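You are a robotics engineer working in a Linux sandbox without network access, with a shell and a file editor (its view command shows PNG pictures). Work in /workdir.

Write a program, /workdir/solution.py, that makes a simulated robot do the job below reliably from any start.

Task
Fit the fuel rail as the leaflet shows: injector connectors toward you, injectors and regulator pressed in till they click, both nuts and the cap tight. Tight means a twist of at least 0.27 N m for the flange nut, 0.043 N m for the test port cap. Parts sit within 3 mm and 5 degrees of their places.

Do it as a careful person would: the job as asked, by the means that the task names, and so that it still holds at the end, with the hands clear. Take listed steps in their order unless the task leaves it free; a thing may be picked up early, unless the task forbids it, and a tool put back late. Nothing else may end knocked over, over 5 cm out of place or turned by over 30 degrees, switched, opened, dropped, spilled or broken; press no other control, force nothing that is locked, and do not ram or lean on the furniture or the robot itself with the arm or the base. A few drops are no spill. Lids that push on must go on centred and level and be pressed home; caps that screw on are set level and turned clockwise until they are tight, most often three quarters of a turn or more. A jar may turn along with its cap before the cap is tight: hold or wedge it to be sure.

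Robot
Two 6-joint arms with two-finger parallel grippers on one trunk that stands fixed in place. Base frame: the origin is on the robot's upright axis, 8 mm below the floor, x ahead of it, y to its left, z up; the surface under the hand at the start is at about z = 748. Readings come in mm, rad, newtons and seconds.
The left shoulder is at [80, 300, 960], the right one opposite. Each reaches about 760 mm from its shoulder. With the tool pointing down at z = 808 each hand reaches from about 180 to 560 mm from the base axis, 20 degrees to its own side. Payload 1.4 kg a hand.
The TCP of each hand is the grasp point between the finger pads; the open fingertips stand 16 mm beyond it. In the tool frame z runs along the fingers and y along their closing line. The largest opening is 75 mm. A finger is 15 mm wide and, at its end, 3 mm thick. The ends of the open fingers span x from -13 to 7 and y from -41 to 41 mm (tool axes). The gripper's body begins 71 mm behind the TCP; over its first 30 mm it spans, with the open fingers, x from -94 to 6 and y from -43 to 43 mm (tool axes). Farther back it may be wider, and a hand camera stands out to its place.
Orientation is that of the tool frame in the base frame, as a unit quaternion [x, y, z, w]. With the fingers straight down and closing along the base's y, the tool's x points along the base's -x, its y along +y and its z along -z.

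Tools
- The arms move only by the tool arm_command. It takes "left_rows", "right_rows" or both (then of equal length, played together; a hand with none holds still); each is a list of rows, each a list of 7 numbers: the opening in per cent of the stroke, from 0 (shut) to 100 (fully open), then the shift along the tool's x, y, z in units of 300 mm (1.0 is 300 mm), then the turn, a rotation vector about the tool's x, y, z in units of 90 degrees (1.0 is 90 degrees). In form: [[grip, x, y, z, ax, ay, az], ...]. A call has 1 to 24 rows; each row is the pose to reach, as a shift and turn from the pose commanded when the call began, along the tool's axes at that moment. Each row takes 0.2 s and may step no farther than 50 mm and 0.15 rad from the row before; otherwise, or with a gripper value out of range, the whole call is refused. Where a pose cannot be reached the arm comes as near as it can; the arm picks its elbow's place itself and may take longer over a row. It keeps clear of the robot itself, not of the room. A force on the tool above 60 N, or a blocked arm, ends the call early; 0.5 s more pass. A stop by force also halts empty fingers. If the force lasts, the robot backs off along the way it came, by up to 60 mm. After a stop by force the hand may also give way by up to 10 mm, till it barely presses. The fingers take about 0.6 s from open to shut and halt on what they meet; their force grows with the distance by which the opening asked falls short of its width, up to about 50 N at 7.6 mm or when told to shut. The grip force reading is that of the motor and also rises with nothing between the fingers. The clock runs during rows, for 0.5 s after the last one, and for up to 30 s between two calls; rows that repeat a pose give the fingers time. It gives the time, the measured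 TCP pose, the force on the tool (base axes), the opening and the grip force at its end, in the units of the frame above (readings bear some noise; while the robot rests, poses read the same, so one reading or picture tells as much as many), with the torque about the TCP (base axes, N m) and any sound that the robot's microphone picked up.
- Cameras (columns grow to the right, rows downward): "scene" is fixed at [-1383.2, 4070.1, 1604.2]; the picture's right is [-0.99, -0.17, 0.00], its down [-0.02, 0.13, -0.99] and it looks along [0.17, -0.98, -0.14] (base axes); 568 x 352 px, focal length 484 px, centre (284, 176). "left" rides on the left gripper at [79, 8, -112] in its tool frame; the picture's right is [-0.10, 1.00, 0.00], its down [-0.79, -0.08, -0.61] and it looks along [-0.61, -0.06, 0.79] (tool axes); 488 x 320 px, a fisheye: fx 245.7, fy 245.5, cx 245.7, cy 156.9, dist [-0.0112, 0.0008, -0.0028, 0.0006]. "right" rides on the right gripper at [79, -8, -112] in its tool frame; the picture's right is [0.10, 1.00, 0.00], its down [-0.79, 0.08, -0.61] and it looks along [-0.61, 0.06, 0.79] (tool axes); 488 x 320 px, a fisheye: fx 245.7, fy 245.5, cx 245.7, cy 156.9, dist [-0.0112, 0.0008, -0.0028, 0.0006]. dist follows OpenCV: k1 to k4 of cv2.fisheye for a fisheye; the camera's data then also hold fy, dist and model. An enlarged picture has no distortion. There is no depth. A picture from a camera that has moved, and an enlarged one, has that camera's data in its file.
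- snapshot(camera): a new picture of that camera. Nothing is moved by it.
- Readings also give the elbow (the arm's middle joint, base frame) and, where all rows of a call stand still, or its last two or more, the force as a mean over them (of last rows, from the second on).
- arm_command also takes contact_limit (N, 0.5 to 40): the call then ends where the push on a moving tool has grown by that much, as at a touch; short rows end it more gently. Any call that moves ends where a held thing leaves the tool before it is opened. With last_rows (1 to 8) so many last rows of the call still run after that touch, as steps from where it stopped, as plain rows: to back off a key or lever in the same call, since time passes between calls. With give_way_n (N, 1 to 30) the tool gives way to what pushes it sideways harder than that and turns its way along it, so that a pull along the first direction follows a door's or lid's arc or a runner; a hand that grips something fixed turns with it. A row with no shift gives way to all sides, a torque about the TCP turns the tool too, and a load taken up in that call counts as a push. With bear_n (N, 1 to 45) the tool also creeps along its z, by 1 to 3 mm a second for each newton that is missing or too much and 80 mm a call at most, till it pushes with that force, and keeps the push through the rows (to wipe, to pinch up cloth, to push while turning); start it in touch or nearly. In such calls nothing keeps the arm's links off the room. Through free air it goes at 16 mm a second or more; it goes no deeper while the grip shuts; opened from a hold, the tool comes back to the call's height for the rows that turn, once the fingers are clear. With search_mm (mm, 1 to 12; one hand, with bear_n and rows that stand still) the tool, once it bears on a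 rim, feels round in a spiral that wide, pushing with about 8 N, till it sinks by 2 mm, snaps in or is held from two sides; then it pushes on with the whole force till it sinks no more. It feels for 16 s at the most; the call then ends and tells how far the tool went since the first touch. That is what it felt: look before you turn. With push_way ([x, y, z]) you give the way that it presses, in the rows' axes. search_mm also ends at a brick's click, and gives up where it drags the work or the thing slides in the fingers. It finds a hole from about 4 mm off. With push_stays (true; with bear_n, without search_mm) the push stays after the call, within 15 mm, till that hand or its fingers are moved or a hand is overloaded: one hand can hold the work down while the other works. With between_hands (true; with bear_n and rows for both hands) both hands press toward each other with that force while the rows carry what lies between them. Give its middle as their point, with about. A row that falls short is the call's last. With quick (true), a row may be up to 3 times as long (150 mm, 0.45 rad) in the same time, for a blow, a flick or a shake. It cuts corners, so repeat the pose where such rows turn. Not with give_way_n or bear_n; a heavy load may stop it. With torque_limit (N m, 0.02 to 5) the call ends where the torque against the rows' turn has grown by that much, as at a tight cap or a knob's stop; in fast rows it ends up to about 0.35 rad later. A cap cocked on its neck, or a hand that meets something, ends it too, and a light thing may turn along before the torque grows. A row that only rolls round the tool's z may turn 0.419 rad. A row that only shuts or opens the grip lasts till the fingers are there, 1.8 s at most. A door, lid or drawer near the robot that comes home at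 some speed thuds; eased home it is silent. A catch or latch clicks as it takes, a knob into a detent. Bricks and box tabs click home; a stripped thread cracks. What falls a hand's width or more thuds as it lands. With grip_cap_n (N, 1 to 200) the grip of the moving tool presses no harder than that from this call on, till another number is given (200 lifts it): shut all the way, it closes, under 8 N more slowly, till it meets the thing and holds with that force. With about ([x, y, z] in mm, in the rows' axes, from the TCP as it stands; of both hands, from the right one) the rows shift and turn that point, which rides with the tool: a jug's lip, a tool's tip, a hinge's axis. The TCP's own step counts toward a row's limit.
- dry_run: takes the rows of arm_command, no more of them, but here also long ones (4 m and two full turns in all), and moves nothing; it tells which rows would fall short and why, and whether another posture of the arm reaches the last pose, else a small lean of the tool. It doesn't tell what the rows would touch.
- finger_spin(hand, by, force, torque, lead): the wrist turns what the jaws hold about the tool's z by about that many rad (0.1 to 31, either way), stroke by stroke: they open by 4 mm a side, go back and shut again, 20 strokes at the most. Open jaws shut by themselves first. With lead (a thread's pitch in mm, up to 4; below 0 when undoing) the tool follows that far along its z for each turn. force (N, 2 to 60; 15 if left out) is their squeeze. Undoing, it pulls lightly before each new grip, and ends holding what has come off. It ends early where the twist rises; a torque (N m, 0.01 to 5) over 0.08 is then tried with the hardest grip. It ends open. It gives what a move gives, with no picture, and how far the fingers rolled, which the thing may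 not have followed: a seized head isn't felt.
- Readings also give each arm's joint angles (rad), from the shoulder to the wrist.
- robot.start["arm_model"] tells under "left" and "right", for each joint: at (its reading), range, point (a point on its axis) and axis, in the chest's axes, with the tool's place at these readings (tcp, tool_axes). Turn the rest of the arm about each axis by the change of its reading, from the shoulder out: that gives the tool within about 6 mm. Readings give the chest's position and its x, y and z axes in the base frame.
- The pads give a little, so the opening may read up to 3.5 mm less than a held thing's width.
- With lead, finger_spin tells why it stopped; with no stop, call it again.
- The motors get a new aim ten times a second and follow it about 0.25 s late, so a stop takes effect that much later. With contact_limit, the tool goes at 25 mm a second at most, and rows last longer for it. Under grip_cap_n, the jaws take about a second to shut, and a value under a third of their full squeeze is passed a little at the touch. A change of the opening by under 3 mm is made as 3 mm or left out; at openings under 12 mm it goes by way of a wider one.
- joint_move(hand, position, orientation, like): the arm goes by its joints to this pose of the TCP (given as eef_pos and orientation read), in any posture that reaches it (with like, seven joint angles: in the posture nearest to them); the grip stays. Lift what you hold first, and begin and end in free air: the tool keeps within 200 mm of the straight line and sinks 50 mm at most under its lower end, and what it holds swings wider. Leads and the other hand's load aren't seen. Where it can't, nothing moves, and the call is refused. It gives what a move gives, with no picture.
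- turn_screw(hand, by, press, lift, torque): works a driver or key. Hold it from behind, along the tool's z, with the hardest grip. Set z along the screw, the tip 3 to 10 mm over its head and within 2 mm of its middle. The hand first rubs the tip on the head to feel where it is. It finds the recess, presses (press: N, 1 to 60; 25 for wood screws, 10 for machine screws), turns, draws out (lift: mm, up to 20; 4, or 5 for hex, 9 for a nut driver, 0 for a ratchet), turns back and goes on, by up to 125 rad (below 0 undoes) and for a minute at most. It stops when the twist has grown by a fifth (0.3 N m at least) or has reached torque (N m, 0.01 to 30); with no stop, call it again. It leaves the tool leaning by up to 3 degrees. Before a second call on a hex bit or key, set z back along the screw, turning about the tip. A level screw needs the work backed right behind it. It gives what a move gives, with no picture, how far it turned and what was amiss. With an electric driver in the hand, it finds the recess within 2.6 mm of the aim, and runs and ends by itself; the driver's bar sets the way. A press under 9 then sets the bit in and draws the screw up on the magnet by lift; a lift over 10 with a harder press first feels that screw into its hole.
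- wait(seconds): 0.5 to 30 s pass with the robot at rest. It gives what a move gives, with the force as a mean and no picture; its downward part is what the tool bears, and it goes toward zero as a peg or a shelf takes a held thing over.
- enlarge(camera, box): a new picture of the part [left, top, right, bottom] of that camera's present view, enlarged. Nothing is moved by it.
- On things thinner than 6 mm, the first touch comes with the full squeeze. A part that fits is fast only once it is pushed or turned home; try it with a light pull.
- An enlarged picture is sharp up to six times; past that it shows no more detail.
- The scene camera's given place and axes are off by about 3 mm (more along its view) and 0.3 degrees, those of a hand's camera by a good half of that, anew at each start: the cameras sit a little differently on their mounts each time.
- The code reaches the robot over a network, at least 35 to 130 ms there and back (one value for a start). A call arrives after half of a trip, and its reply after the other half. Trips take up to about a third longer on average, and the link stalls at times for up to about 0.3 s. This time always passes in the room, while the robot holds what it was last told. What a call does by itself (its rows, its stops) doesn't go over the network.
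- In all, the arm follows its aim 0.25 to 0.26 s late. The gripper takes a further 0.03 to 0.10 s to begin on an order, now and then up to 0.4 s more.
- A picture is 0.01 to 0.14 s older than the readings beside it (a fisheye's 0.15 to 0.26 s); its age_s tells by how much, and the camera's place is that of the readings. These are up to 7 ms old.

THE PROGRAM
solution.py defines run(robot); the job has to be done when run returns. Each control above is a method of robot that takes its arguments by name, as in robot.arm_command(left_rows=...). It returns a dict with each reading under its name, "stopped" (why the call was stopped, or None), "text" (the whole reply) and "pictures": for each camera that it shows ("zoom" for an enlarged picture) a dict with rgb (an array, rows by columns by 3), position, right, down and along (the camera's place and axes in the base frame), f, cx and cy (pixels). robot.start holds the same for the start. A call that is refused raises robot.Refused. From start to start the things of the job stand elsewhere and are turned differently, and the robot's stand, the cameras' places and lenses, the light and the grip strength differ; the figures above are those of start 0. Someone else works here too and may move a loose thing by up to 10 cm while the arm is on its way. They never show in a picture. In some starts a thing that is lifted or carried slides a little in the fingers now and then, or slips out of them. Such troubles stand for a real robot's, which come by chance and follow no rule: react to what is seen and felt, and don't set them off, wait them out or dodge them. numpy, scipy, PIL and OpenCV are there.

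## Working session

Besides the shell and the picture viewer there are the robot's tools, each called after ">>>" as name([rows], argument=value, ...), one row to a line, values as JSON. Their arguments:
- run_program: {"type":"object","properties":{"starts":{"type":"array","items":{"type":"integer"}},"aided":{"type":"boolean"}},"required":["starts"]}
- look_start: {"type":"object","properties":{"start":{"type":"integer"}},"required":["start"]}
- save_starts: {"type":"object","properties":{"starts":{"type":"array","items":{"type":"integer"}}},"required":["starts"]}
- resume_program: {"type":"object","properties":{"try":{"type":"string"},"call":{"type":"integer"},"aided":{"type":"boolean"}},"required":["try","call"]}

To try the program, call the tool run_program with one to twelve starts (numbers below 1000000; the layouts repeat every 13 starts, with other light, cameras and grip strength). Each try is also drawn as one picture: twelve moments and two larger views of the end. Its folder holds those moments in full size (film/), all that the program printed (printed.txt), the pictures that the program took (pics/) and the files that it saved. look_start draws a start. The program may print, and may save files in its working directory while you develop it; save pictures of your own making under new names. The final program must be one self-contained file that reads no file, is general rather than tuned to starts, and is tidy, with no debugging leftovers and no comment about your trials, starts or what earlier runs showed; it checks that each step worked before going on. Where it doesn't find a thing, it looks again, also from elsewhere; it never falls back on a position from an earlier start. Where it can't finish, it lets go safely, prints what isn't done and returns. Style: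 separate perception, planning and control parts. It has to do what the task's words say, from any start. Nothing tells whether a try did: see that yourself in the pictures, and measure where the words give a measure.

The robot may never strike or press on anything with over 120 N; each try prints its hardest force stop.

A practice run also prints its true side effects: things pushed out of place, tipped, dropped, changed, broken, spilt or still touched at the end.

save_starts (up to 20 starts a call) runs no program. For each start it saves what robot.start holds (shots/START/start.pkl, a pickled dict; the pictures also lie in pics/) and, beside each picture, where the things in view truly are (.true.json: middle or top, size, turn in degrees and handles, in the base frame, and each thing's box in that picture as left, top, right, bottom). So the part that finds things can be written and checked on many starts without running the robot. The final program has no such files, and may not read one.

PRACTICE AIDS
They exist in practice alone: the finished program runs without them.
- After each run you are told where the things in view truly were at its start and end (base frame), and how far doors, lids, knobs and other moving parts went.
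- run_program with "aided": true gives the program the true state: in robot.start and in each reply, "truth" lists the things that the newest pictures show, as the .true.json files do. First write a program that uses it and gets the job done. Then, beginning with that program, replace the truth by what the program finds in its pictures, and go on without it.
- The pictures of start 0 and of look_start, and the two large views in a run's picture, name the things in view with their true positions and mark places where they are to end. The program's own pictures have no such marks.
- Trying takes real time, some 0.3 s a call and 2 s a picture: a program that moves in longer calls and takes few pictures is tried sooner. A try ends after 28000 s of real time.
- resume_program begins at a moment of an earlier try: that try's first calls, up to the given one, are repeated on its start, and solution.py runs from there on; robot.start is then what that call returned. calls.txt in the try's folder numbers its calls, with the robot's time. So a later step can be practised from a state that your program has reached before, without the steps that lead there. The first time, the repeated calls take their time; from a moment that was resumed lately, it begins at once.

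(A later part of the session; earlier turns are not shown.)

```bash
cd /workdir && cat src/a_geometry.py src/b_shape.py src/c_things.py
```

```text
"""Fits a fuel rail to its manifold with two arms and their hand cameras.

The file has five parts: geometry, shapes of the things, perception, planning
and control, and the job itself.  Lengths are in mm, angles in rad unless named
otherwise, and a pose is a 4 x 4 matrix.
"""
import re  #dev
from contextlib import suppress
from functools import cached_property, lru_cache

import cv2
import numpy as np
from scipy import fft
from scipy.linalg import block_diag
from scipy.optimize import least_squares
from scipy.spatial import ConvexHull
from scipy.spatial.transform import Rotation

# =============================================================================
# Geometry
# =============================================================================

X, Y, Z = np.eye(3)
DEG = np.pi / 180


def unit(v):
    v = np.asarray(v, float)
    return v / np.maximum(np.linalg.norm(v, axis=-1, keepdims=True), 1e-12)


def length(v):
    return np.linalg.norm(v, axis=-1)


def dot(a, b):
    return np.sum(a * b, axis=-1)


def wrap(angle):
    return (angle + np.pi) % (2 * np.pi) - np.pi


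def angle_between(a, b):
    return np.arccos(np.clip(dot(unit(a), unit(b)), -1, 1))


def heading(v):
    return np.arctan2(v[..., 1], v[..., 0])


def rot(axis, angle):
    """Rotation matrices about the x (0), y (1) or z (2) axis."""
    angle = np.asarray(angle, float)
    matrix = np.zeros(angle.shape + (3, 3))
    i, j = (axis + 1) % 3, (axis + 2) % 3
    matrix[..., axis, axis] = 1
    matrix[..., i, i] = matrix[..., j, j] = np.cos(angle)
    matrix[..., j, i] = np.sin(angle)
    matrix[..., i, j] = -np.sin(angle)
    return matrix


def rotation(vector):
    return Rotation.from_rotvec(vector).as_matrix()


def rotation_vector(matrix):
    return Rotation.from_matrix(matrix).as_rotvec()


def swing(a, b):
    """The shortest rotation that takes direction a to direction b."""
    axis = np.cross(a, b)
    if length(axis) < 1e-9:
        axis = square_to(a)
    return rotation(unit(axis) * angle_between(a, b))


def square_to(v):
    return unit(np.cross(v, X if abs(unit(v)[0]) < 0.8 else Y))


def transposed(matrix):
    return np.swapaxes(matrix, -1, -2)


def turned(matrix, v):
    return np.einsum('...ij,...j->...i', matrix, v)


def pose(position=(0, 0, 0), axes=np.eye(3)):
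    position, axes = np.asarray(position, float), np.asarray(axes, float)
    result = np.zeros(np.broadcast_shapes(position.shape[:-1], axes.shape[:-2]) + (4, 4))
    result[..., :3, :3] = axes
    result[..., :3, 3] = position
    result[..., 3, 3] = 1
    return result


def place_of(frame):
    return frame[..., :3, 3]


def axes_of(frame):
    return frame[..., :3, :3]


def axis_of(frame, index=2):
    return frame[..., :3, index]


def inverse(frame):
    back = transposed(axes_of(frame))
    return pose(-turned(back, place_of(frame)), back)


def carry(frame, points):
    """Points given in a frame, in that frame's parent."""
    return np.asarray(points, float) @ transposed(axes_of(frame)) + place_of(frame)


def placed(frames, points):
    """Points, or balls with their radii, given in a frame, for each of some poses of that frame."""
    centres = points[..., :3] @ transposed(axes_of(frames)) + place_of(frames)[..., None, :]
    radii = np.broadcast_to(points[..., 3:], centres.shape[:-1] + (points.shape[-1] - 3,))
    return np.concatenate([centres, radii], axis=-1)


def shifted(frame, shift):
    return pose(place_of(frame) + shift, axes_of(frame))


def nudged(frame, step):
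    """The frame moved by step[:3] and turned about its own origin by step[3:]."""
    return pose(place_of(frame) + step[..., :3], rotation(step[..., 3:]) @ axes_of(frame))


def difference(goal, frame):
    """The step for which nudged(frame, step) is the goal."""
    turn = rotation_vector(axes_of(goal) @ transposed(axes_of(frame)))
    return np.concatenate([place_of(goal) - place_of(frame), turn], axis=-1)


def turned_about(frame, point, matrix):
    return pose(point + turned(matrix, place_of(frame) - point), matrix @ axes_of(frame))


def lever(arm):
    """Turns a step of a frame into the step of a point that rides at arm from it."""
    matrix = np.eye(6)
    matrix[:3, 3:] = np.cross(np.eye(3), arm).T
    return matrix


def spread(shift, turn_deg, axes=np.eye(3)):
    """Covariance of a step, from standard deviations along and about the given axes."""
    sigma = np.r_[np.broadcast_to(shift, 3), np.broadcast_to(turn_deg, 3) * DEG]
    frame = np.kron(np.eye(2), axes)
    return frame @ np.diag(sigma ** 2) @ frame.T


def spread_at(covariance, arm):
    """The covariance of a step of a frame, as that of a frame that rides at arm from it."""
    return lever(arm) @ covariance @ lever(arm).T


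class Kinematics:
    """Closed-form kinematics of one arm; both arms use the same signs of the angles."""

    OFFSET, UPPER, WRIST, STRETCH = 20.0, 264.0, 74.0, 512.0
    FORE = np.array([245.0, 0.0, 60.0])
    TOOL = np.array([44.0, 0.0, 166.3])
    TOOL_AXES = np.array([[0, 0, 1.0], [0, 1, 0], [-1, 0, 0]])
    STIFFNESS = np.array([320.0, 320.0, 320.0, 40.0, 12.5, 12.5]) * 1000    # N mm per rad
    LIMITS = np.array([[-2.58, 2.58], [-1.536, 2.059], [-1.536, 1.484],
                       [-1.536, 1.536], [-1.536, 1.536], [-2.059, 2.059]])

    def __init__(self, side):
        self.sign = 1 if side == 'left' else -1
        self.base = np.array([60.0, 300.0 * self.sign, 960.0])

    def chain(self, q):
        """Tool pose, a point on each joint's axis, and each joint's axis."""
        q = np.asarray(q, float)
        column = rot(2, q[..., 0])
        upper = column @ rot(1, q[..., 1])
        fore = upper @ rot(1, q[..., 2])
        wrist = fore @ rot(1, q[..., 3])
        hand = wrist @ rot(2, q[..., 4])
        tool = hand @ rot(0, q[..., 5]) @ self.TOOL_AXES
        shoulder = self.base + self.OFFSET * column[..., 0]
        elbow = shoulder + self.UPPER * upper[..., 2]
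        knuckle = elbow + fore @ self.FORE
        centre = knuckle + self.WRIST * wrist[..., 0]
        points = [np.broadcast_to(self.base, elbow.shape), shoulder, elbow, knuckle, centre, centre]
        axes = [column[..., 2]] + [column[..., 1]] * 3 + [wrist[..., 2], hand[..., 0]]
        return pose(centre + tool @ self.TOOL, tool), np.stack(points, -2), np.stack(axes, -2)

    def forward(self, q):
        return self.chain(q)[0]

    def jacobian(self, q):
        tool, points, axes = self.chain(q)
        linear = np.cross(axes, place_of(tool)[..., None, :] - points)
        return transposed(np.concatenate([linear, axes], axis=-1))

    def sag(self, q):
        """By how many mm the tool gives way to each newton from below."""
        return self.jacobian(q)[..., 2, :] ** 2 @ (1 / self.STIFFNESS)

    def solve(self, tool):
        """Joint angles for tool poses, and how far they keep from the limits (< 0: no reach)."""
        centre = place_of(tool) - axes_of(tool) @ self.TOOL - self.base
        yaw = heading(centre)
        local = rot(2, -yaw) @ axes_of(tool) @ self.TOOL_AXES.T
        lean = np.arcsin(np.clip(local[..., 1, 0], -1, 1))
        pitch = np.arctan2(-local[..., 2, 0], local[..., 0, 0])
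        pitch = np.where(pitch < -1.5, pitch + 2 * np.pi, pitch)
        roll = np.arctan2(-local[..., 1, 2], local[..., 1, 1])
        out = length(centre[..., :2]) - self.OFFSET - self.WRIST * np.cos(pitch)
        up = centre[..., 2] + self.WRIST * np.sin(pitch)
        fore = length(self.FORE)
        cosine = (out ** 2 + up ** 2 - self.UPPER ** 2 - fore ** 2) / (2 * self.UPPER * fore)
        bend = np.arccos(np.clip(cosine, -1, 1))
        shoulder = np.arctan2(out, up) - np.arctan2(fore * np.sin(bend), self.UPPER + fore * np.cos(bend))
        elbow = bend - np.arctan2(self.FORE[0], self.FORE[2])
        q = np.stack([yaw, shoulder, elbow, pitch - shoulder - elbow, lean, roll], axis=-1)
        margin = np.minimum(q - self.LIMITS[:, 0], self.LIMITS[:, 1] - q).min(axis=-1)
        return q, np.minimum(margin, (self.STRETCH - np.hypot(out, up)) / 100)


# =============================================================================
# Shapes
# =============================================================================

class Shape:
    """A rigid thing's surfaces (to hide things), edges (to be seen) and bulk (to be avoided)."""

    def __init__(self):
        self.cones = np.zeros((0, 10))    # origin, axis, r0, z0, r1, z1
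        self.hulls = []                   # planes of convex bodies
        self.edges = np.zeros((0, 11))    # point, tangent or axis, radius, slope, side, spacing, group
        self.rods = np.zeros((0, 8))      # middle, axis, radius, half length
        self.boxes = np.zeros((0, 15))    # middle, half sizes, axes
        self.groups = 0

    @staticmethod
    def _stations(span):
        count = max(2, int(span / 0.7))
        return (np.arange(count) + 0.5) / count

    def _mark(self, points, directions, span, radius=0.0, slope=0.0, side=0.0):
        rows = np.zeros((len(points), 11))
        rows[:, :3], rows[:, 3:6], rows[:, 6] = points, directions, radius
        rows[:, 7:] = slope, side, span / len(points), self.groups
        self.edges = np.vstack([self.edges, rows])
        self.groups += 1

    def line(self, a, b):
        a, b = np.array(a, float), np.array(b, float)
        span = length(b - a)
        self._mark(a + self._stations(span)[:, None] * (b - a), unit(b - a), span)

    def loop(self, corners):
        for a, b in zip(corners, np.roll(corners, -1, axis=0)):
            self.line(a, b)

    def circle(self, centre, axis, radius):
        u = square_to(axis)
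        v = np.cross(axis, u)
        angle = 2 * np.pi * self._stations(2 * np.pi * radius)[:, None]
        self._mark(centre + radius * (np.cos(angle) * u + np.sin(angle) * v),
                   np.cos(angle) * v - np.sin(angle) * u, 2 * np.pi * radius)

    def lathe(self, origin, axis, profile):
        """A turned body.  Profile rows are (radius, height, flags): 'o' shows the circle
        there, '|' the outline from there to the next row."""
        origin = np.array(origin, float)
        for (r0, z0, flags), following in zip(profile, profile[1:] + [None]):
            if 'o' in flags:
                self.circle(origin + z0 * axis, axis, r0)
            if following is None:
                break
            r1, z1 = following[:2]
            z1 = z1 if abs(z1 - z0) > 1e-3 else z0 + 1e-3
            self.cones = np.vstack([self.cones, [*origin, *axis, r0, z0, r1, z1]])
            if '|' in flags:
                span = np.hypot(r1 - r0, z1 - z0)
                part = self._stations(span)
                for side in (-1, 1):
                    self._mark(origin + (z0 + part[:, None] * (z1 - z0)) * axis, axis, span,
                               r0 + part * (r1 - r0), (r1 - r0) / (z1 - z0), side)

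    def hull(self, corners):
        self.hulls.append(np.unique(np.round(ConvexHull(corners).equations, 6), axis=0))

    def block(self, low, high):
        """A box that hides things and is to be avoided."""
        self.hull([(x, y, z) for x in (low[0], high[0]) for y in (low[1], high[1]) for z in (low[2], high[2])])
        self.box(low, high)

    def box(self, low, high, frame=np.eye(4)):
        low, high = np.array(low, float), np.array(high, float)
        row = [*carry(frame, (low + high) / 2), *np.abs(high - low) / 2, *axes_of(frame).ravel()]
        self.boxes = np.vstack([self.boxes, row])

    def rod(self, origin, axis, radius, z0, z1):
        middle = np.array(origin, float) + axis * (z0 + z1) / 2
        self.rods = np.vstack([self.rods, [*middle, *axis, radius, abs(z1 - z0) / 2]])

    def edge_points(self, eye):
        """Edge samples as seen from eye: points, tangents, points to test for sight, validity."""
        points, tangents = self.edges[:, :3].copy(), self.edges[:, 3:6].copy()
        probes, valid = points.copy(), np.ones(len(points), bool)
        rows = np.flatnonzero(self.edges[:, 8])
        centre, axis = points[rows], tangents[rows]
        radius, slope, side = self.edges[rows, 6:9].T
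        height = dot(eye - centre, axis)
        across = eye - centre - height[:, None] * axis
        cosine = (radius + slope * height) / np.maximum(length(across), 1e-6)
        valid[rows] = np.abs(cosine) < 0.95
        sine = side * np.sqrt(np.maximum(1 - cosine ** 2, 0))
        radial = cosine[:, None] * unit(across) + sine[:, None] * np.cross(axis, unit(across))
        points[rows] = centre + radius[:, None] * radial
        probes[rows] = points[rows] + 0.1 * radial
        tangents[rows] = unit(axis + slope[:, None] * radial)
        return points, tangents, probes, valid

    def first_hit(self, eye, rays):
        """Distance along each ray from eye to the nearest surface."""
        nearest = np.full(len(rays), np.inf)
        if len(self.cones):
            origin, axis = self.cones[:, :3], self.cones[:, 3:6]
            r0, z0, r1, z1 = self.cones[:, 6:].T
            middle = origin + axis * (z0 + z1)[:, None] / 2 - eye
            bound = np.maximum(r0, r1) ** 2 + (z1 - z0) ** 2 / 4
            ray, cone = np.nonzero(dot(middle, middle) - (rays @ middle.T) ** 2 < bound)
            start = (eye - origin)[cone]
            height, climb = dot(start, axis[cone]), dot(rays[ray], axis[cone])
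            slope = ((r1 - r0) / (z1 - z0))[cone]
            radius = r0[cone] + slope * (height - z0[cone])
            a = 1 - climb ** 2 * (1 + slope ** 2)
            b = dot(start, rays[ray]) - climb * (height + slope * radius)
            c = dot(start, start) - height ** 2 - radius ** 2
            root = b * b - a * c
            a = np.where(np.abs(a) < 1e-12, 1e-12, a)
            for sign in (-1, 1):
                t = (-b + sign * np.sqrt(np.abs(root))) / a
                z = height + t * climb
                hit = (root > 0) & (t > 0) & ((z - z0[cone]) * (z - z1[cone]) <= 0)
                np.minimum.at(nearest, ray[hit], t[hit])
        for planes in self.hulls:
            rate = rays @ planes[:, :3].T
            t = -(planes[:, :3] @ eye + planes[:, 3]) / np.where(np.abs(rate) < 1e-9, 1e-9, rate)
            enter = np.where(rate < -1e-9, t, 0).max(axis=1)
            leave = np.where(rate < -1e-9, np.inf, t).min(axis=1)
            nearest = np.where((enter < leave) & (enter > 0), np.minimum(nearest, enter), nearest)
        return nearest

    @cached_property
    def bounds(self):
        """Low and high corner of each box and rod of the bulk."""
        extents = [np.abs(box[6:].reshape(3, 3)) @ box[3:6] for box in self.boxes]
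        extents += [rod[7] * np.abs(rod[3:6]) + rod[6] * np.sqrt(1 - rod[3:6] ** 2) for rod in self.rods]
        middles = np.vstack([self.boxes[:, :3], self.rods[:, :3]])
        return middles - extents, middles + extents

    @cached_property
    def middle(self):
        return (self.bounds[0].min(axis=0) + self.bounds[1].max(axis=0)) / 2

    @cached_property
    def size(self):
        return self.bounds[1].max(axis=0) - self.bounds[0].min(axis=0)
< truncated lines 376-419 >
...Thing(self.kind, self.shape, frame, self.scale)

    @property
    def place(self):
        return place_of(self.frame)

    @property
    def middle(self):
        return self.point(self.shape.middle)

    @property
    def size(self):
        return self.shape.size * self.scale

    def point(self, local):
        return carry(self.frame, np.asarray(local, float) * self.scale)

    def local(self, points):
        return carry(inverse(self.frame), points) / self.scale

    def first_hit(self, eye, rays):
        return self.shape.first_hit(self.local(eye), rays @ axes_of(self.frame)) * self.scale

    def balls(self):
        balls = self.shape.balls * self.scale
        return np.column_stack([carry(self.frame, balls[:, :3]), balls[:, 3]])

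    def distance(self, points, horizon=60.0):
        return self.shape.distance(self.local(points), horizon / self.scale) * self.scale
# The things at size factor 1.  Each stands on its origin with z up; x points away from the robot
# and y to its left when the thing is fitted.

ORIGIN = np.zeros(3)
PITCH = 91.0
BOSS_Y = PITCH * np.array([1.5, 0.5, -0.5, -1.5])
BOSS_TOP, SEAL_FLOOR = 71.1, 66.1
STUD_X, STUD_Y, POST_TOP, STUD_TOP = 45.2, (PITCH, -PITCH), 110.9, 154.5
PLATE = ((-65.6, -202.2, 0), (130.7, 202.2, 6))
SEAL_HEIGHT, SPACER_HEIGHT, NUT_HEIGHT, CAP_HEIGHT = 10.9, 27.2, 9.0, 17.0
NOZZLE, INJECTOR_HEIGHT, SPIGOT = 19.3, 78.9, 11.9
BAR_SIDE, BAR_LOW, BAR_TOP, TAB_LOW, TAB_TOP = 10.75, 14.9, 34.2, 16.0, 19.2
PORT_Y, PORT_FOOT, PORT_TOP = 160.6, 39.7, 48.7
SOCKET_Y, SOCKET_TOP = -160.9, 47.0
BLOCK_PITCH, BLOCK_HALF = 64.2, (133.7, 69.5)
SEAL_BLOCK_TOP, PARTS_BLOCK_TOP, STAND_TOP = 28.6, 21.3, 36.5
SEAL_SPOTS = [(BLOCK_PITCH * k, 37.3, SEAL_BLOCK_TOP) for k in (-1.5, -0.5, 0.5, 1.5)]
INJECTOR_HOLES = [(BLOCK_PITCH * k, -26.8, SEAL_BLOCK_TOP) for k in (-1.5, -0.5, 0.5, 1.5)]
SPACER_SPOTS = [(BLOCK_PITCH * k, 34.5, PARTS_BLOCK_TOP) for k in (-1.5, -0.5)]
NUT_SPOTS = [(BLOCK_PITCH * k, -34.5, PARTS_BLOCK_TOP) for k in (-1.5, -0.5)]
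CAP_SPOT, REGULATOR_HOLE = (37.0, -35.0, PARTS_BLOCK_TOP), (36.1, 30.6, PARTS_BLOCK_TOP)
RAIL_SEAT = POST_TOP + SPACER_HEIGHT - TAB_LOW
SEATS = {
    'seal': [(0, y, SEAL_FLOOR) for y in BOSS_Y],
    'injector': [(0, y, SEAL_FLOOR + SEAL_HEIGHT - NOZZLE) for y in BOSS_Y],
    'spacer': [(STUD_X, y, POST_TOP) for y in STUD_Y],
    'rail': [(0, 0, RAIL_SEAT)],
    'nut': [(STUD_X, y, RAIL_SEAT + TAB_TOP) for y in STUD_Y],
    'cap': [(0, PORT_Y, RAIL_SEAT + PORT_FOOT)],
    'regulator': [(0, SOCKET_Y, RAIL_SEAT + SOCKET_TOP - SPIGOT)],
}


def rectangle(low, high, z):
    return np.array([(low[0], low[1], z), (high[0], low[1], z), (high[0], high[1], z), (low[0], high[1], z)])


def manifold_shape():
    shape = Shape()
    shape.block(*PLATE)
    for z in (0, 6):
        shape.loop(rectangle(*PLATE, z))
    for near, far in ((-38.7, -25.9), (93.1, 106.2)):
        shape.hull([(x, side * y, z) for x in (near, far) for side in (-1, 1)
                    for y, z in ((175.8, 6), (175.8, 49.7), (171.8, 57.7))])
        shape.box((near, -175.8, 0), (far, 175.8, 57.7))
        for x in (near, far):
            for z in (6, 57.7):
                shape.line((x, -166, z), (x, 166, z))
            for y in (-175.8, 175.8):
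                shape.line((x, y, 16), (x, y, 47.7))
    for y in BOSS_Y:
        shape.lathe((0, y, 0), Z, [(17.5, 30, ''), (17.5, 46, '|'), (17.5, 67.5, 'o|'), (17.5, BOSS_TOP, 'o'),
                                   (13.6, BOSS_TOP, 'o'), (13, 69.1, 'o'), (13, SEAL_FLOOR, 'o'),
                                   (7, SEAL_FLOOR, 'o'), (7, 52, '')])
        shape.lathe((0, y, 30.1), X, [(21.9, -25.9, 'o|'), (21.9, 93.1, 'o')])
        shape.circle(np.array([-38.7, y, 30.1]), X, 18.3)
        shape.rod((0, y, 0), Z, 17.5, 30, BOSS_TOP)
        shape.rod((0, y, 30.1), X, 21.9, -26, 93)
    for y in STUD_Y:
        shape.lathe((STUD_X, y, 0), Z, [(14, 6, ''), (12.3, 53, '|'), (10.2, POST_TOP, 'o'), (4.1, POST_TOP, 'o|'),
                                        (4.1, STUD_TOP - 1, ''), (3.5, STUD_TOP, 'o'), (0, STUD_TOP, '')])
        shape.block((STUD_X - 4, y - 30, 6), (STUD_X + 4, y + 30, 44))
        shape.rod((STUD_X, y, 0), Z, 13, 6, 60)
        shape.rod((STUD_X, y, 0), Z, 11, 60, POST_TOP)
        shape.rod((STUD_X, y, 0), Z, 4.1, POST_TOP, STUD_TOP)
    for y in (-PITCH, 0, PITCH):
        shape.circle(np.array([-38.7, y, 47.6]), X, 4.1)
    for x in (-52.9, 120.7):
        for y in (-191.6, 191.6):
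            shape.lathe((x, y, 0), Z, [(8.5, 6, ''), (8.5, 6.8, 'o'), (5.5, 6.8, ''), (5.5, 11, ''), (0, 11, '')])
            shape.rod((x, y, 0), Z, 6.5, 6, 11)
    return shape


def ring_shape(radius, height, bore, bevel):
    shape = Shape()
    shape.lathe(ORIGIN, Z, [(bore, 1.3, 'o'), (bore + 1.3, 0, 'o'), (radius - bevel, 0, ''), (radius, bevel, 'o|'),
                            (radius, height - bevel, 'o'), (radius - bevel, height, 'o'),
                            (bore + 1.3, height, 'o'), (bore, height - 1.3, 'o'), (bore, 1.3, '')])
    shape.rod(ORIGIN, Z, radius, 0, height)
    return shape


def cap_shape():
    shape = Shape()
    shape.lathe(ORIGIN, Z, [(0, 0, ''), (7.2, 0, 'o|'), (7.2, 10.7, 'o|'), (7.2, 15.9, 'o'), (3.5, 16.7, ''),
                            (0, CAP_HEIGHT, '')])
    shape.rod(ORIGIN, Z, 7.2, 0, CAP_HEIGHT)
    return shape


def nut_shape():
    """Its flats face along y and at every 60 degrees from there."""
    shape = Shape()
    shape.lathe(ORIGIN, Z, [(4.6, 0, ''), (9.3, 0, 'o'), (9.3, 1.6, 'o'), (7, 2.5, ''), (4.6, 2.5, '')])
    shape.circle(NUT_HEIGHT * Z, Z, 4.6)
    corners = np.array([(8.1 * np.cos(k), 8.1 * np.sin(k), 0) for k in np.arange(6) * np.pi / 3])
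    shape.hull(np.vstack([corners + 1.6 * Z, corners + NUT_HEIGHT * Z]))
    shape.loop(corners + NUT_HEIGHT * Z)
    for corner in corners:
        shape.line(corner + 2.5 * Z, corner + NUT_HEIGHT * Z)
    shape.rod(ORIGIN, Z, 9.3, 0, 1.6)
    shape.rod(ORIGIN, Z, 7, 1.6, NUT_HEIGHT)
    return shape


def regulator_shape():
    shape = Shape()
    shape.lathe(ORIGIN, Z, [(0, 0, ''), (4.5, 0, 'o|'), (6.4, 3.2, '|'), (6.4, SPIGOT, 'o'), (10.6, SPIGOT, '|'),
                            (17.2, 16.2, 'o|'), (17.2, 25.8, 'o'), (19.8, 25.8, 'o|'), (19.8, 29.1, 'o'),
                            (17.1, 29.1, 'o|'), (17.1, 39.8, '|'), (13.9, 44.2, 'o'), (2.3, 44.2, '|'),
                            (2.3, 53.1, ''), (3.1, 53.1, '|'), (2.1, 57.2, 'o'), (0, 57.2, '')])
    for radius, low, high in ((6.4, 0, SPIGOT), (13, SPIGOT, 44.2), (17.2, 16, 40.5), (19.8, 25.8, 29.1),
                              (3, 44.2, 57.2)):
        shape.rod(ORIGIN, Z, radius, low, high)
    return shape


def injector_shape():
    """Its connector points along -x."""
    shape = Shape()
    shape.lathe(ORIGIN, Z, [(0, 0, ''), (4.2, 0, 'o|'), (6.4, 4.4, '|'), (6.4, NOZZLE, 'o'), (9.5, NOZZLE, 'o'),
                            (11.2, 20.9, 'o|'), (11.2, 36.4, 'o|'), (11.2, 54.8, '|'), (8.5, 58.9, 'o'),
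                            (5.9, 58.9, 'o|'), (5.9, 69.5, 'o|'), (7.8, 71.6, '|'), (5.9, 75.4, 'o|'),
                            (4.9, INJECTOR_HEIGHT, 'o'), (0, INJECTOR_HEIGHT, '')])
    shape.block((-28.5, -8.5, 40.9), (-5, 8.5, 54.7))
    end = np.array([(-28.5, y, z) for y, z in ((-8.5, 40.9), (8.5, 40.9), (8.5, 54.7), (-8.5, 54.7))])
    shape.loop(end)
    for corner in end:
        shape.line(corner, corner + 19 * X)
    for radius, low, high in ((6.4, 0, NOZZLE), (11.2, 20, 56), (5.9, 56, INJECTOR_HEIGHT), (7.8, 70.5, 73.5)):
        shape.rod(ORIGIN, Z, radius, low, high)
    return shape


def ring_points(radius, heights, count):
    return np.array([(radius * np.cos(k), radius * np.sin(k), z) for z in heights
                     for k in np.arange(count) * 2 * np.pi / count])


INJECTOR_GREEN = np.vstack([ring_points(8.5, (39, 46, 53), 6),
                            [(x, y, z) for x in (-16, -25) for y in (-6, 6) for z in (43, 52)]])
INJECTOR_DARK, INJECTOR_RED = ring_points(8.5, (24, 31), 5), ring_points(6.5, (72.5,), 6)
INJECTOR_CORE = np.array([(0, 0, 42), (0, 0, 52), (-12, 0, 48), (-22, 0, 48)], float)


def rail_shape():
    shape = Shape()

    def section(y, inset=0.0):
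        side, low, top, bevel = BAR_SIDE - inset, BAR_LOW + inset, BAR_TOP - inset, 3.2 - inset
        return np.array([(sign * x, y, z) for sign in (-1, 1) for x, z in
                         ((side - bevel, low), (side, low + bevel), (side, top - bevel), (side - bevel, top))])

    shape.hull(np.vstack([section(-177), section(177), section(-180.3, 3), section(180.3, 3)]))
    shape.box((-BAR_SIDE, -180.3, BAR_LOW), (BAR_SIDE, 180.3, BAR_TOP))
    for a, b in zip(section(-176), section(176)):
        shape.line(a, b)
    for y in (-180.3, 180.3):
        shape.loop(np.array([(-7.6, y, 18), (-7.6, y, 31), (7.6, y, 31), (7.6, y, 18)]))
    for y in BOSS_Y:
        shape.lathe((0, y, 0), Z, [(0, 0, ''), (11.8, 0, 'o|'), (11.8, 15.5, 'o'), (7, 15.5, '')])
        shape.rod((0, y, 0), Z, 11.8, 0, 15.5)
    shape.lathe((0, SOCKET_Y, 0), Z, [(10.5, BAR_TOP, 'o|'), (10.5, SOCKET_TOP, 'o'), (8.3, SOCKET_TOP, 'o'),
                                      (7.3, SOCKET_TOP - 1, 'o'), (7.3, BAR_TOP, '')])
    shape.rod((0, SOCKET_Y, 0), Z, 10.5, BAR_TOP, SOCKET_TOP)
    shape.lathe((0, PORT_Y, 0), Z, [(6.7, BAR_TOP, '|'), (6.7, PORT_FOOT, ''), (4.05, PORT_FOOT, 'o|'),
                                    (4.05, PORT_TOP, 'o'), (0, PORT_TOP + 0.5, '')])
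    shape.rod((0, PORT_Y, 0), Z, 7, BAR_TOP, PORT_FOOT)
    shape.rod((0, PORT_Y, 0), Z, 4.05, PORT_FOOT, PORT_TOP)
    shape.lathe((0, 180.3, 24.5), Y, [(8, 0, ''), (8, 5, ''), (4.3, 5, '|'), (4.3, 17.5, ''), (5.3, 17.5, '|'),
                                      (3.6, 23.5, 'o'), (0, 23.5, '')])
    shape.rod((0, 180.3, 24.5), Y, 6, 0, 23.5)
    for y in STUD_Y:
        tip = [(STUD_X + 12.7 * np.cos(k), y + 12.7 * np.sin(k), TAB_TOP) for k in np.linspace(-80, 80, 9) * DEG]
        outline = np.array([(BAR_SIDE, y - 17.2, TAB_TOP), *tip, (BAR_SIDE, y + 17.2, TAB_TOP)])
        for a, b in zip(outline, outline[1:]):
            shape.line(a, b)
        shape.hull(np.vstack([outline, outline - (TAB_TOP - TAB_LOW) * Z]))
        shape.circle(np.array([STUD_X, y, TAB_TOP]), Z, 5.4)
        shape.box((BAR_SIDE, y - 14.5, TAB_LOW), (STUD_X + 11, y + 14.5, TAB_TOP))
    return shape


def block_shape(half, top, holes, bore=6.7):
    shape = Shape()
    low, high = (-half[0], -half[1], 0), (*half, top)
    shape.block(low, high)
    for z in (0, top):
        shape.loop(rectangle(low, high, z))
    for corner in rectangle(low, high, 0):
        shape.line(corner, corner + top * Z)
    for hole in holes:
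        shape.circle(np.array(hole), Z, bore)
    return shape


def driver_shape():
    """The nut driver in its stand."""
    shape = block_shape((53.5, 34), STAND_TOP, [(0, 0, STAND_TOP)], bore=10)
    shape.lathe(ORIGIN, Z, [(4, STAND_TOP, '|'), (4, 72, ''), (11, 72, '|'), (14.5, 77, '|'), (14.5, 143, '|'),
                            (11, 148, 'o'), (0, 148, '')])
    shape.rod(ORIGIN, Z, 19, STAND_TOP, 152)
    return shape


def leaflet_shape():
    """The leaflet on its tent-shaped stand, with the origin in the middle of its front foot."""
    shape = Shape()
    lean, slope, half = 20 * DEG, 305.0, 227.0
    ridge = slope * np.array([np.sin(lean), 0, np.cos(lean)])
    shape.hull([corner + side * half * Y for corner in (ORIGIN, ridge, 2 * ridge[0] * X) for side in (-1, 1)])
    shape.loop(np.array([half * Y, half * Y + ridge, ridge - half * Y, -half * Y]))
    shape.box((0, -half, 0), (90, half, slope), pose(axes=rot(1, lean)))
    return shape


def unknown_shape():
    """The space round the manifold in which things may stand that haven't been seen yet."""
    shape = Shape()
    shape.box((-420, -900, 0), (500, 900, 160))
    shape.box((200, -330, 0), (500, 330, 320))
    return shape


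SHAPES = {
    'manifold': manifold_shape(),
    'seal': ring_shape(11.9, SEAL_HEIGHT, 7.05, 1.1),
    'injector': injector_shape(),
    'spacer': ring_shape(9.5, SPACER_HEIGHT, 4.75, 0.5),
    'rail': rail_shape(),
    'nut': nut_shape(),
    'cap': cap_shape(),
    'regulator': regulator_shape(),
    'seal block': block_shape(BLOCK_HALF, SEAL_BLOCK_TOP, INJECTOR_HOLES),
    'parts block': block_shape(BLOCK_HALF, PARTS_BLOCK_TOP, [REGULATOR_HOLE]),
    'driver': driver_shape(),
    'leaflet': leaflet_shape(),
    'unknown': unknown_shape(),
}


def make(kind, frame, scale):
    return Thing(kind, SHAPES[kind], frame, scale)


# The hand, in the tool frame.  Finger rows: z, x of the back edge, thickness.

FINGER = np.array([(16, -4, 2.8), (-11, -32, 7.7), (-36, -58, 18.3), (-46, -76, 22.5), (-51, -92, 24.7),
                   (-64, -92, 24.7)])
FINGER_FRONT, FULL_OPENING = 6.0, 75.0


@lru_cache(maxsize=128)
def hand_shape(opening):
    """What the hand hides from the cameras, with a millimetre to spare."""
    shape = Shape()
    for side in (-1, 1):
        for rows in (FINGER[:2], FINGER[1:]):
            shape.hull([(x, side * (opening / 2 + y), z + (z > 0)) for z, back, thickness in rows
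                        for x in (back - 1, FINGER_FRONT + 1) for y in (-1, thickness + 1)])
    shape.block((-95, -66, -250), (8, 66, -57))
    shape.box((-50, -opening / 2 - 15, -57), (8, opening / 2 + 15, 16))
    return shape


def finger_edges(opening):
    """The edges that the fingers show to their own camera."""
    shape = Shape()
    for side in (-1, 1):
        for ends in (((6, 2.77, 16), (5.8, 7.71, -11.05)), ((5.8, 7.71, -11.05), (5.5, 24.68, -51.11)),
                     ((-3.5, -0.49, 16), (-35, 1.32, -14)), ((5, 0.1, 16), (-2.5, 0.1, 16))):
            shape.line(*[(x, side * (opening / 2 + y), z) for x, y, z in ends])
    return shape


def finger_balls():
    """Rows of centre and radius for the finger on the +y side of a shut hand."""
    rows = []
    for z in (14.5, 11.5, 8, 4, -1, -7, -14, -22, -31, -42, -55):
        back, thickness = (np.interp(-z, -FINGER[:, 0], FINGER[:, k]) for k in (1, 2))
        radius = thickness / 2
        first, last = FINGER_FRONT - radius, back + radius
        for x in np.linspace(first, last, int(np.ceil((first - last) / max(5, 1.7 * radius))) + 1):
            rows.append((x, radius, z, radius * (1 if z > -10 else 1.15)))
    return np.array(rows)


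FINGER_BALLS = finger_balls()
BODY_BALLS = np.array([(x, y, -82, 25) for x in (-74, -44, -14) for y in (-23, 23)]
                      + [(-44, 0, z, 38) for z in (-118, -148, -178)]
                      + [(-80, 0, -105, 24), (8, 0, -127, 15), (32, 0, -127, 15), (56, 0, -127, 15),
                         (86, 0, -121, 24)])


def hand_balls(opening):
    """The bulk of the hand for one opening or an array of them."""
    half = np.asarray(opening, float)[..., None, None] / 2 * [0, 1, 0, 0]
    finger = FINGER_BALLS + half
    return np.concatenate([finger, finger * [1, -1, 1, 1], BODY_BALLS + 0 * half], axis=-2)
```

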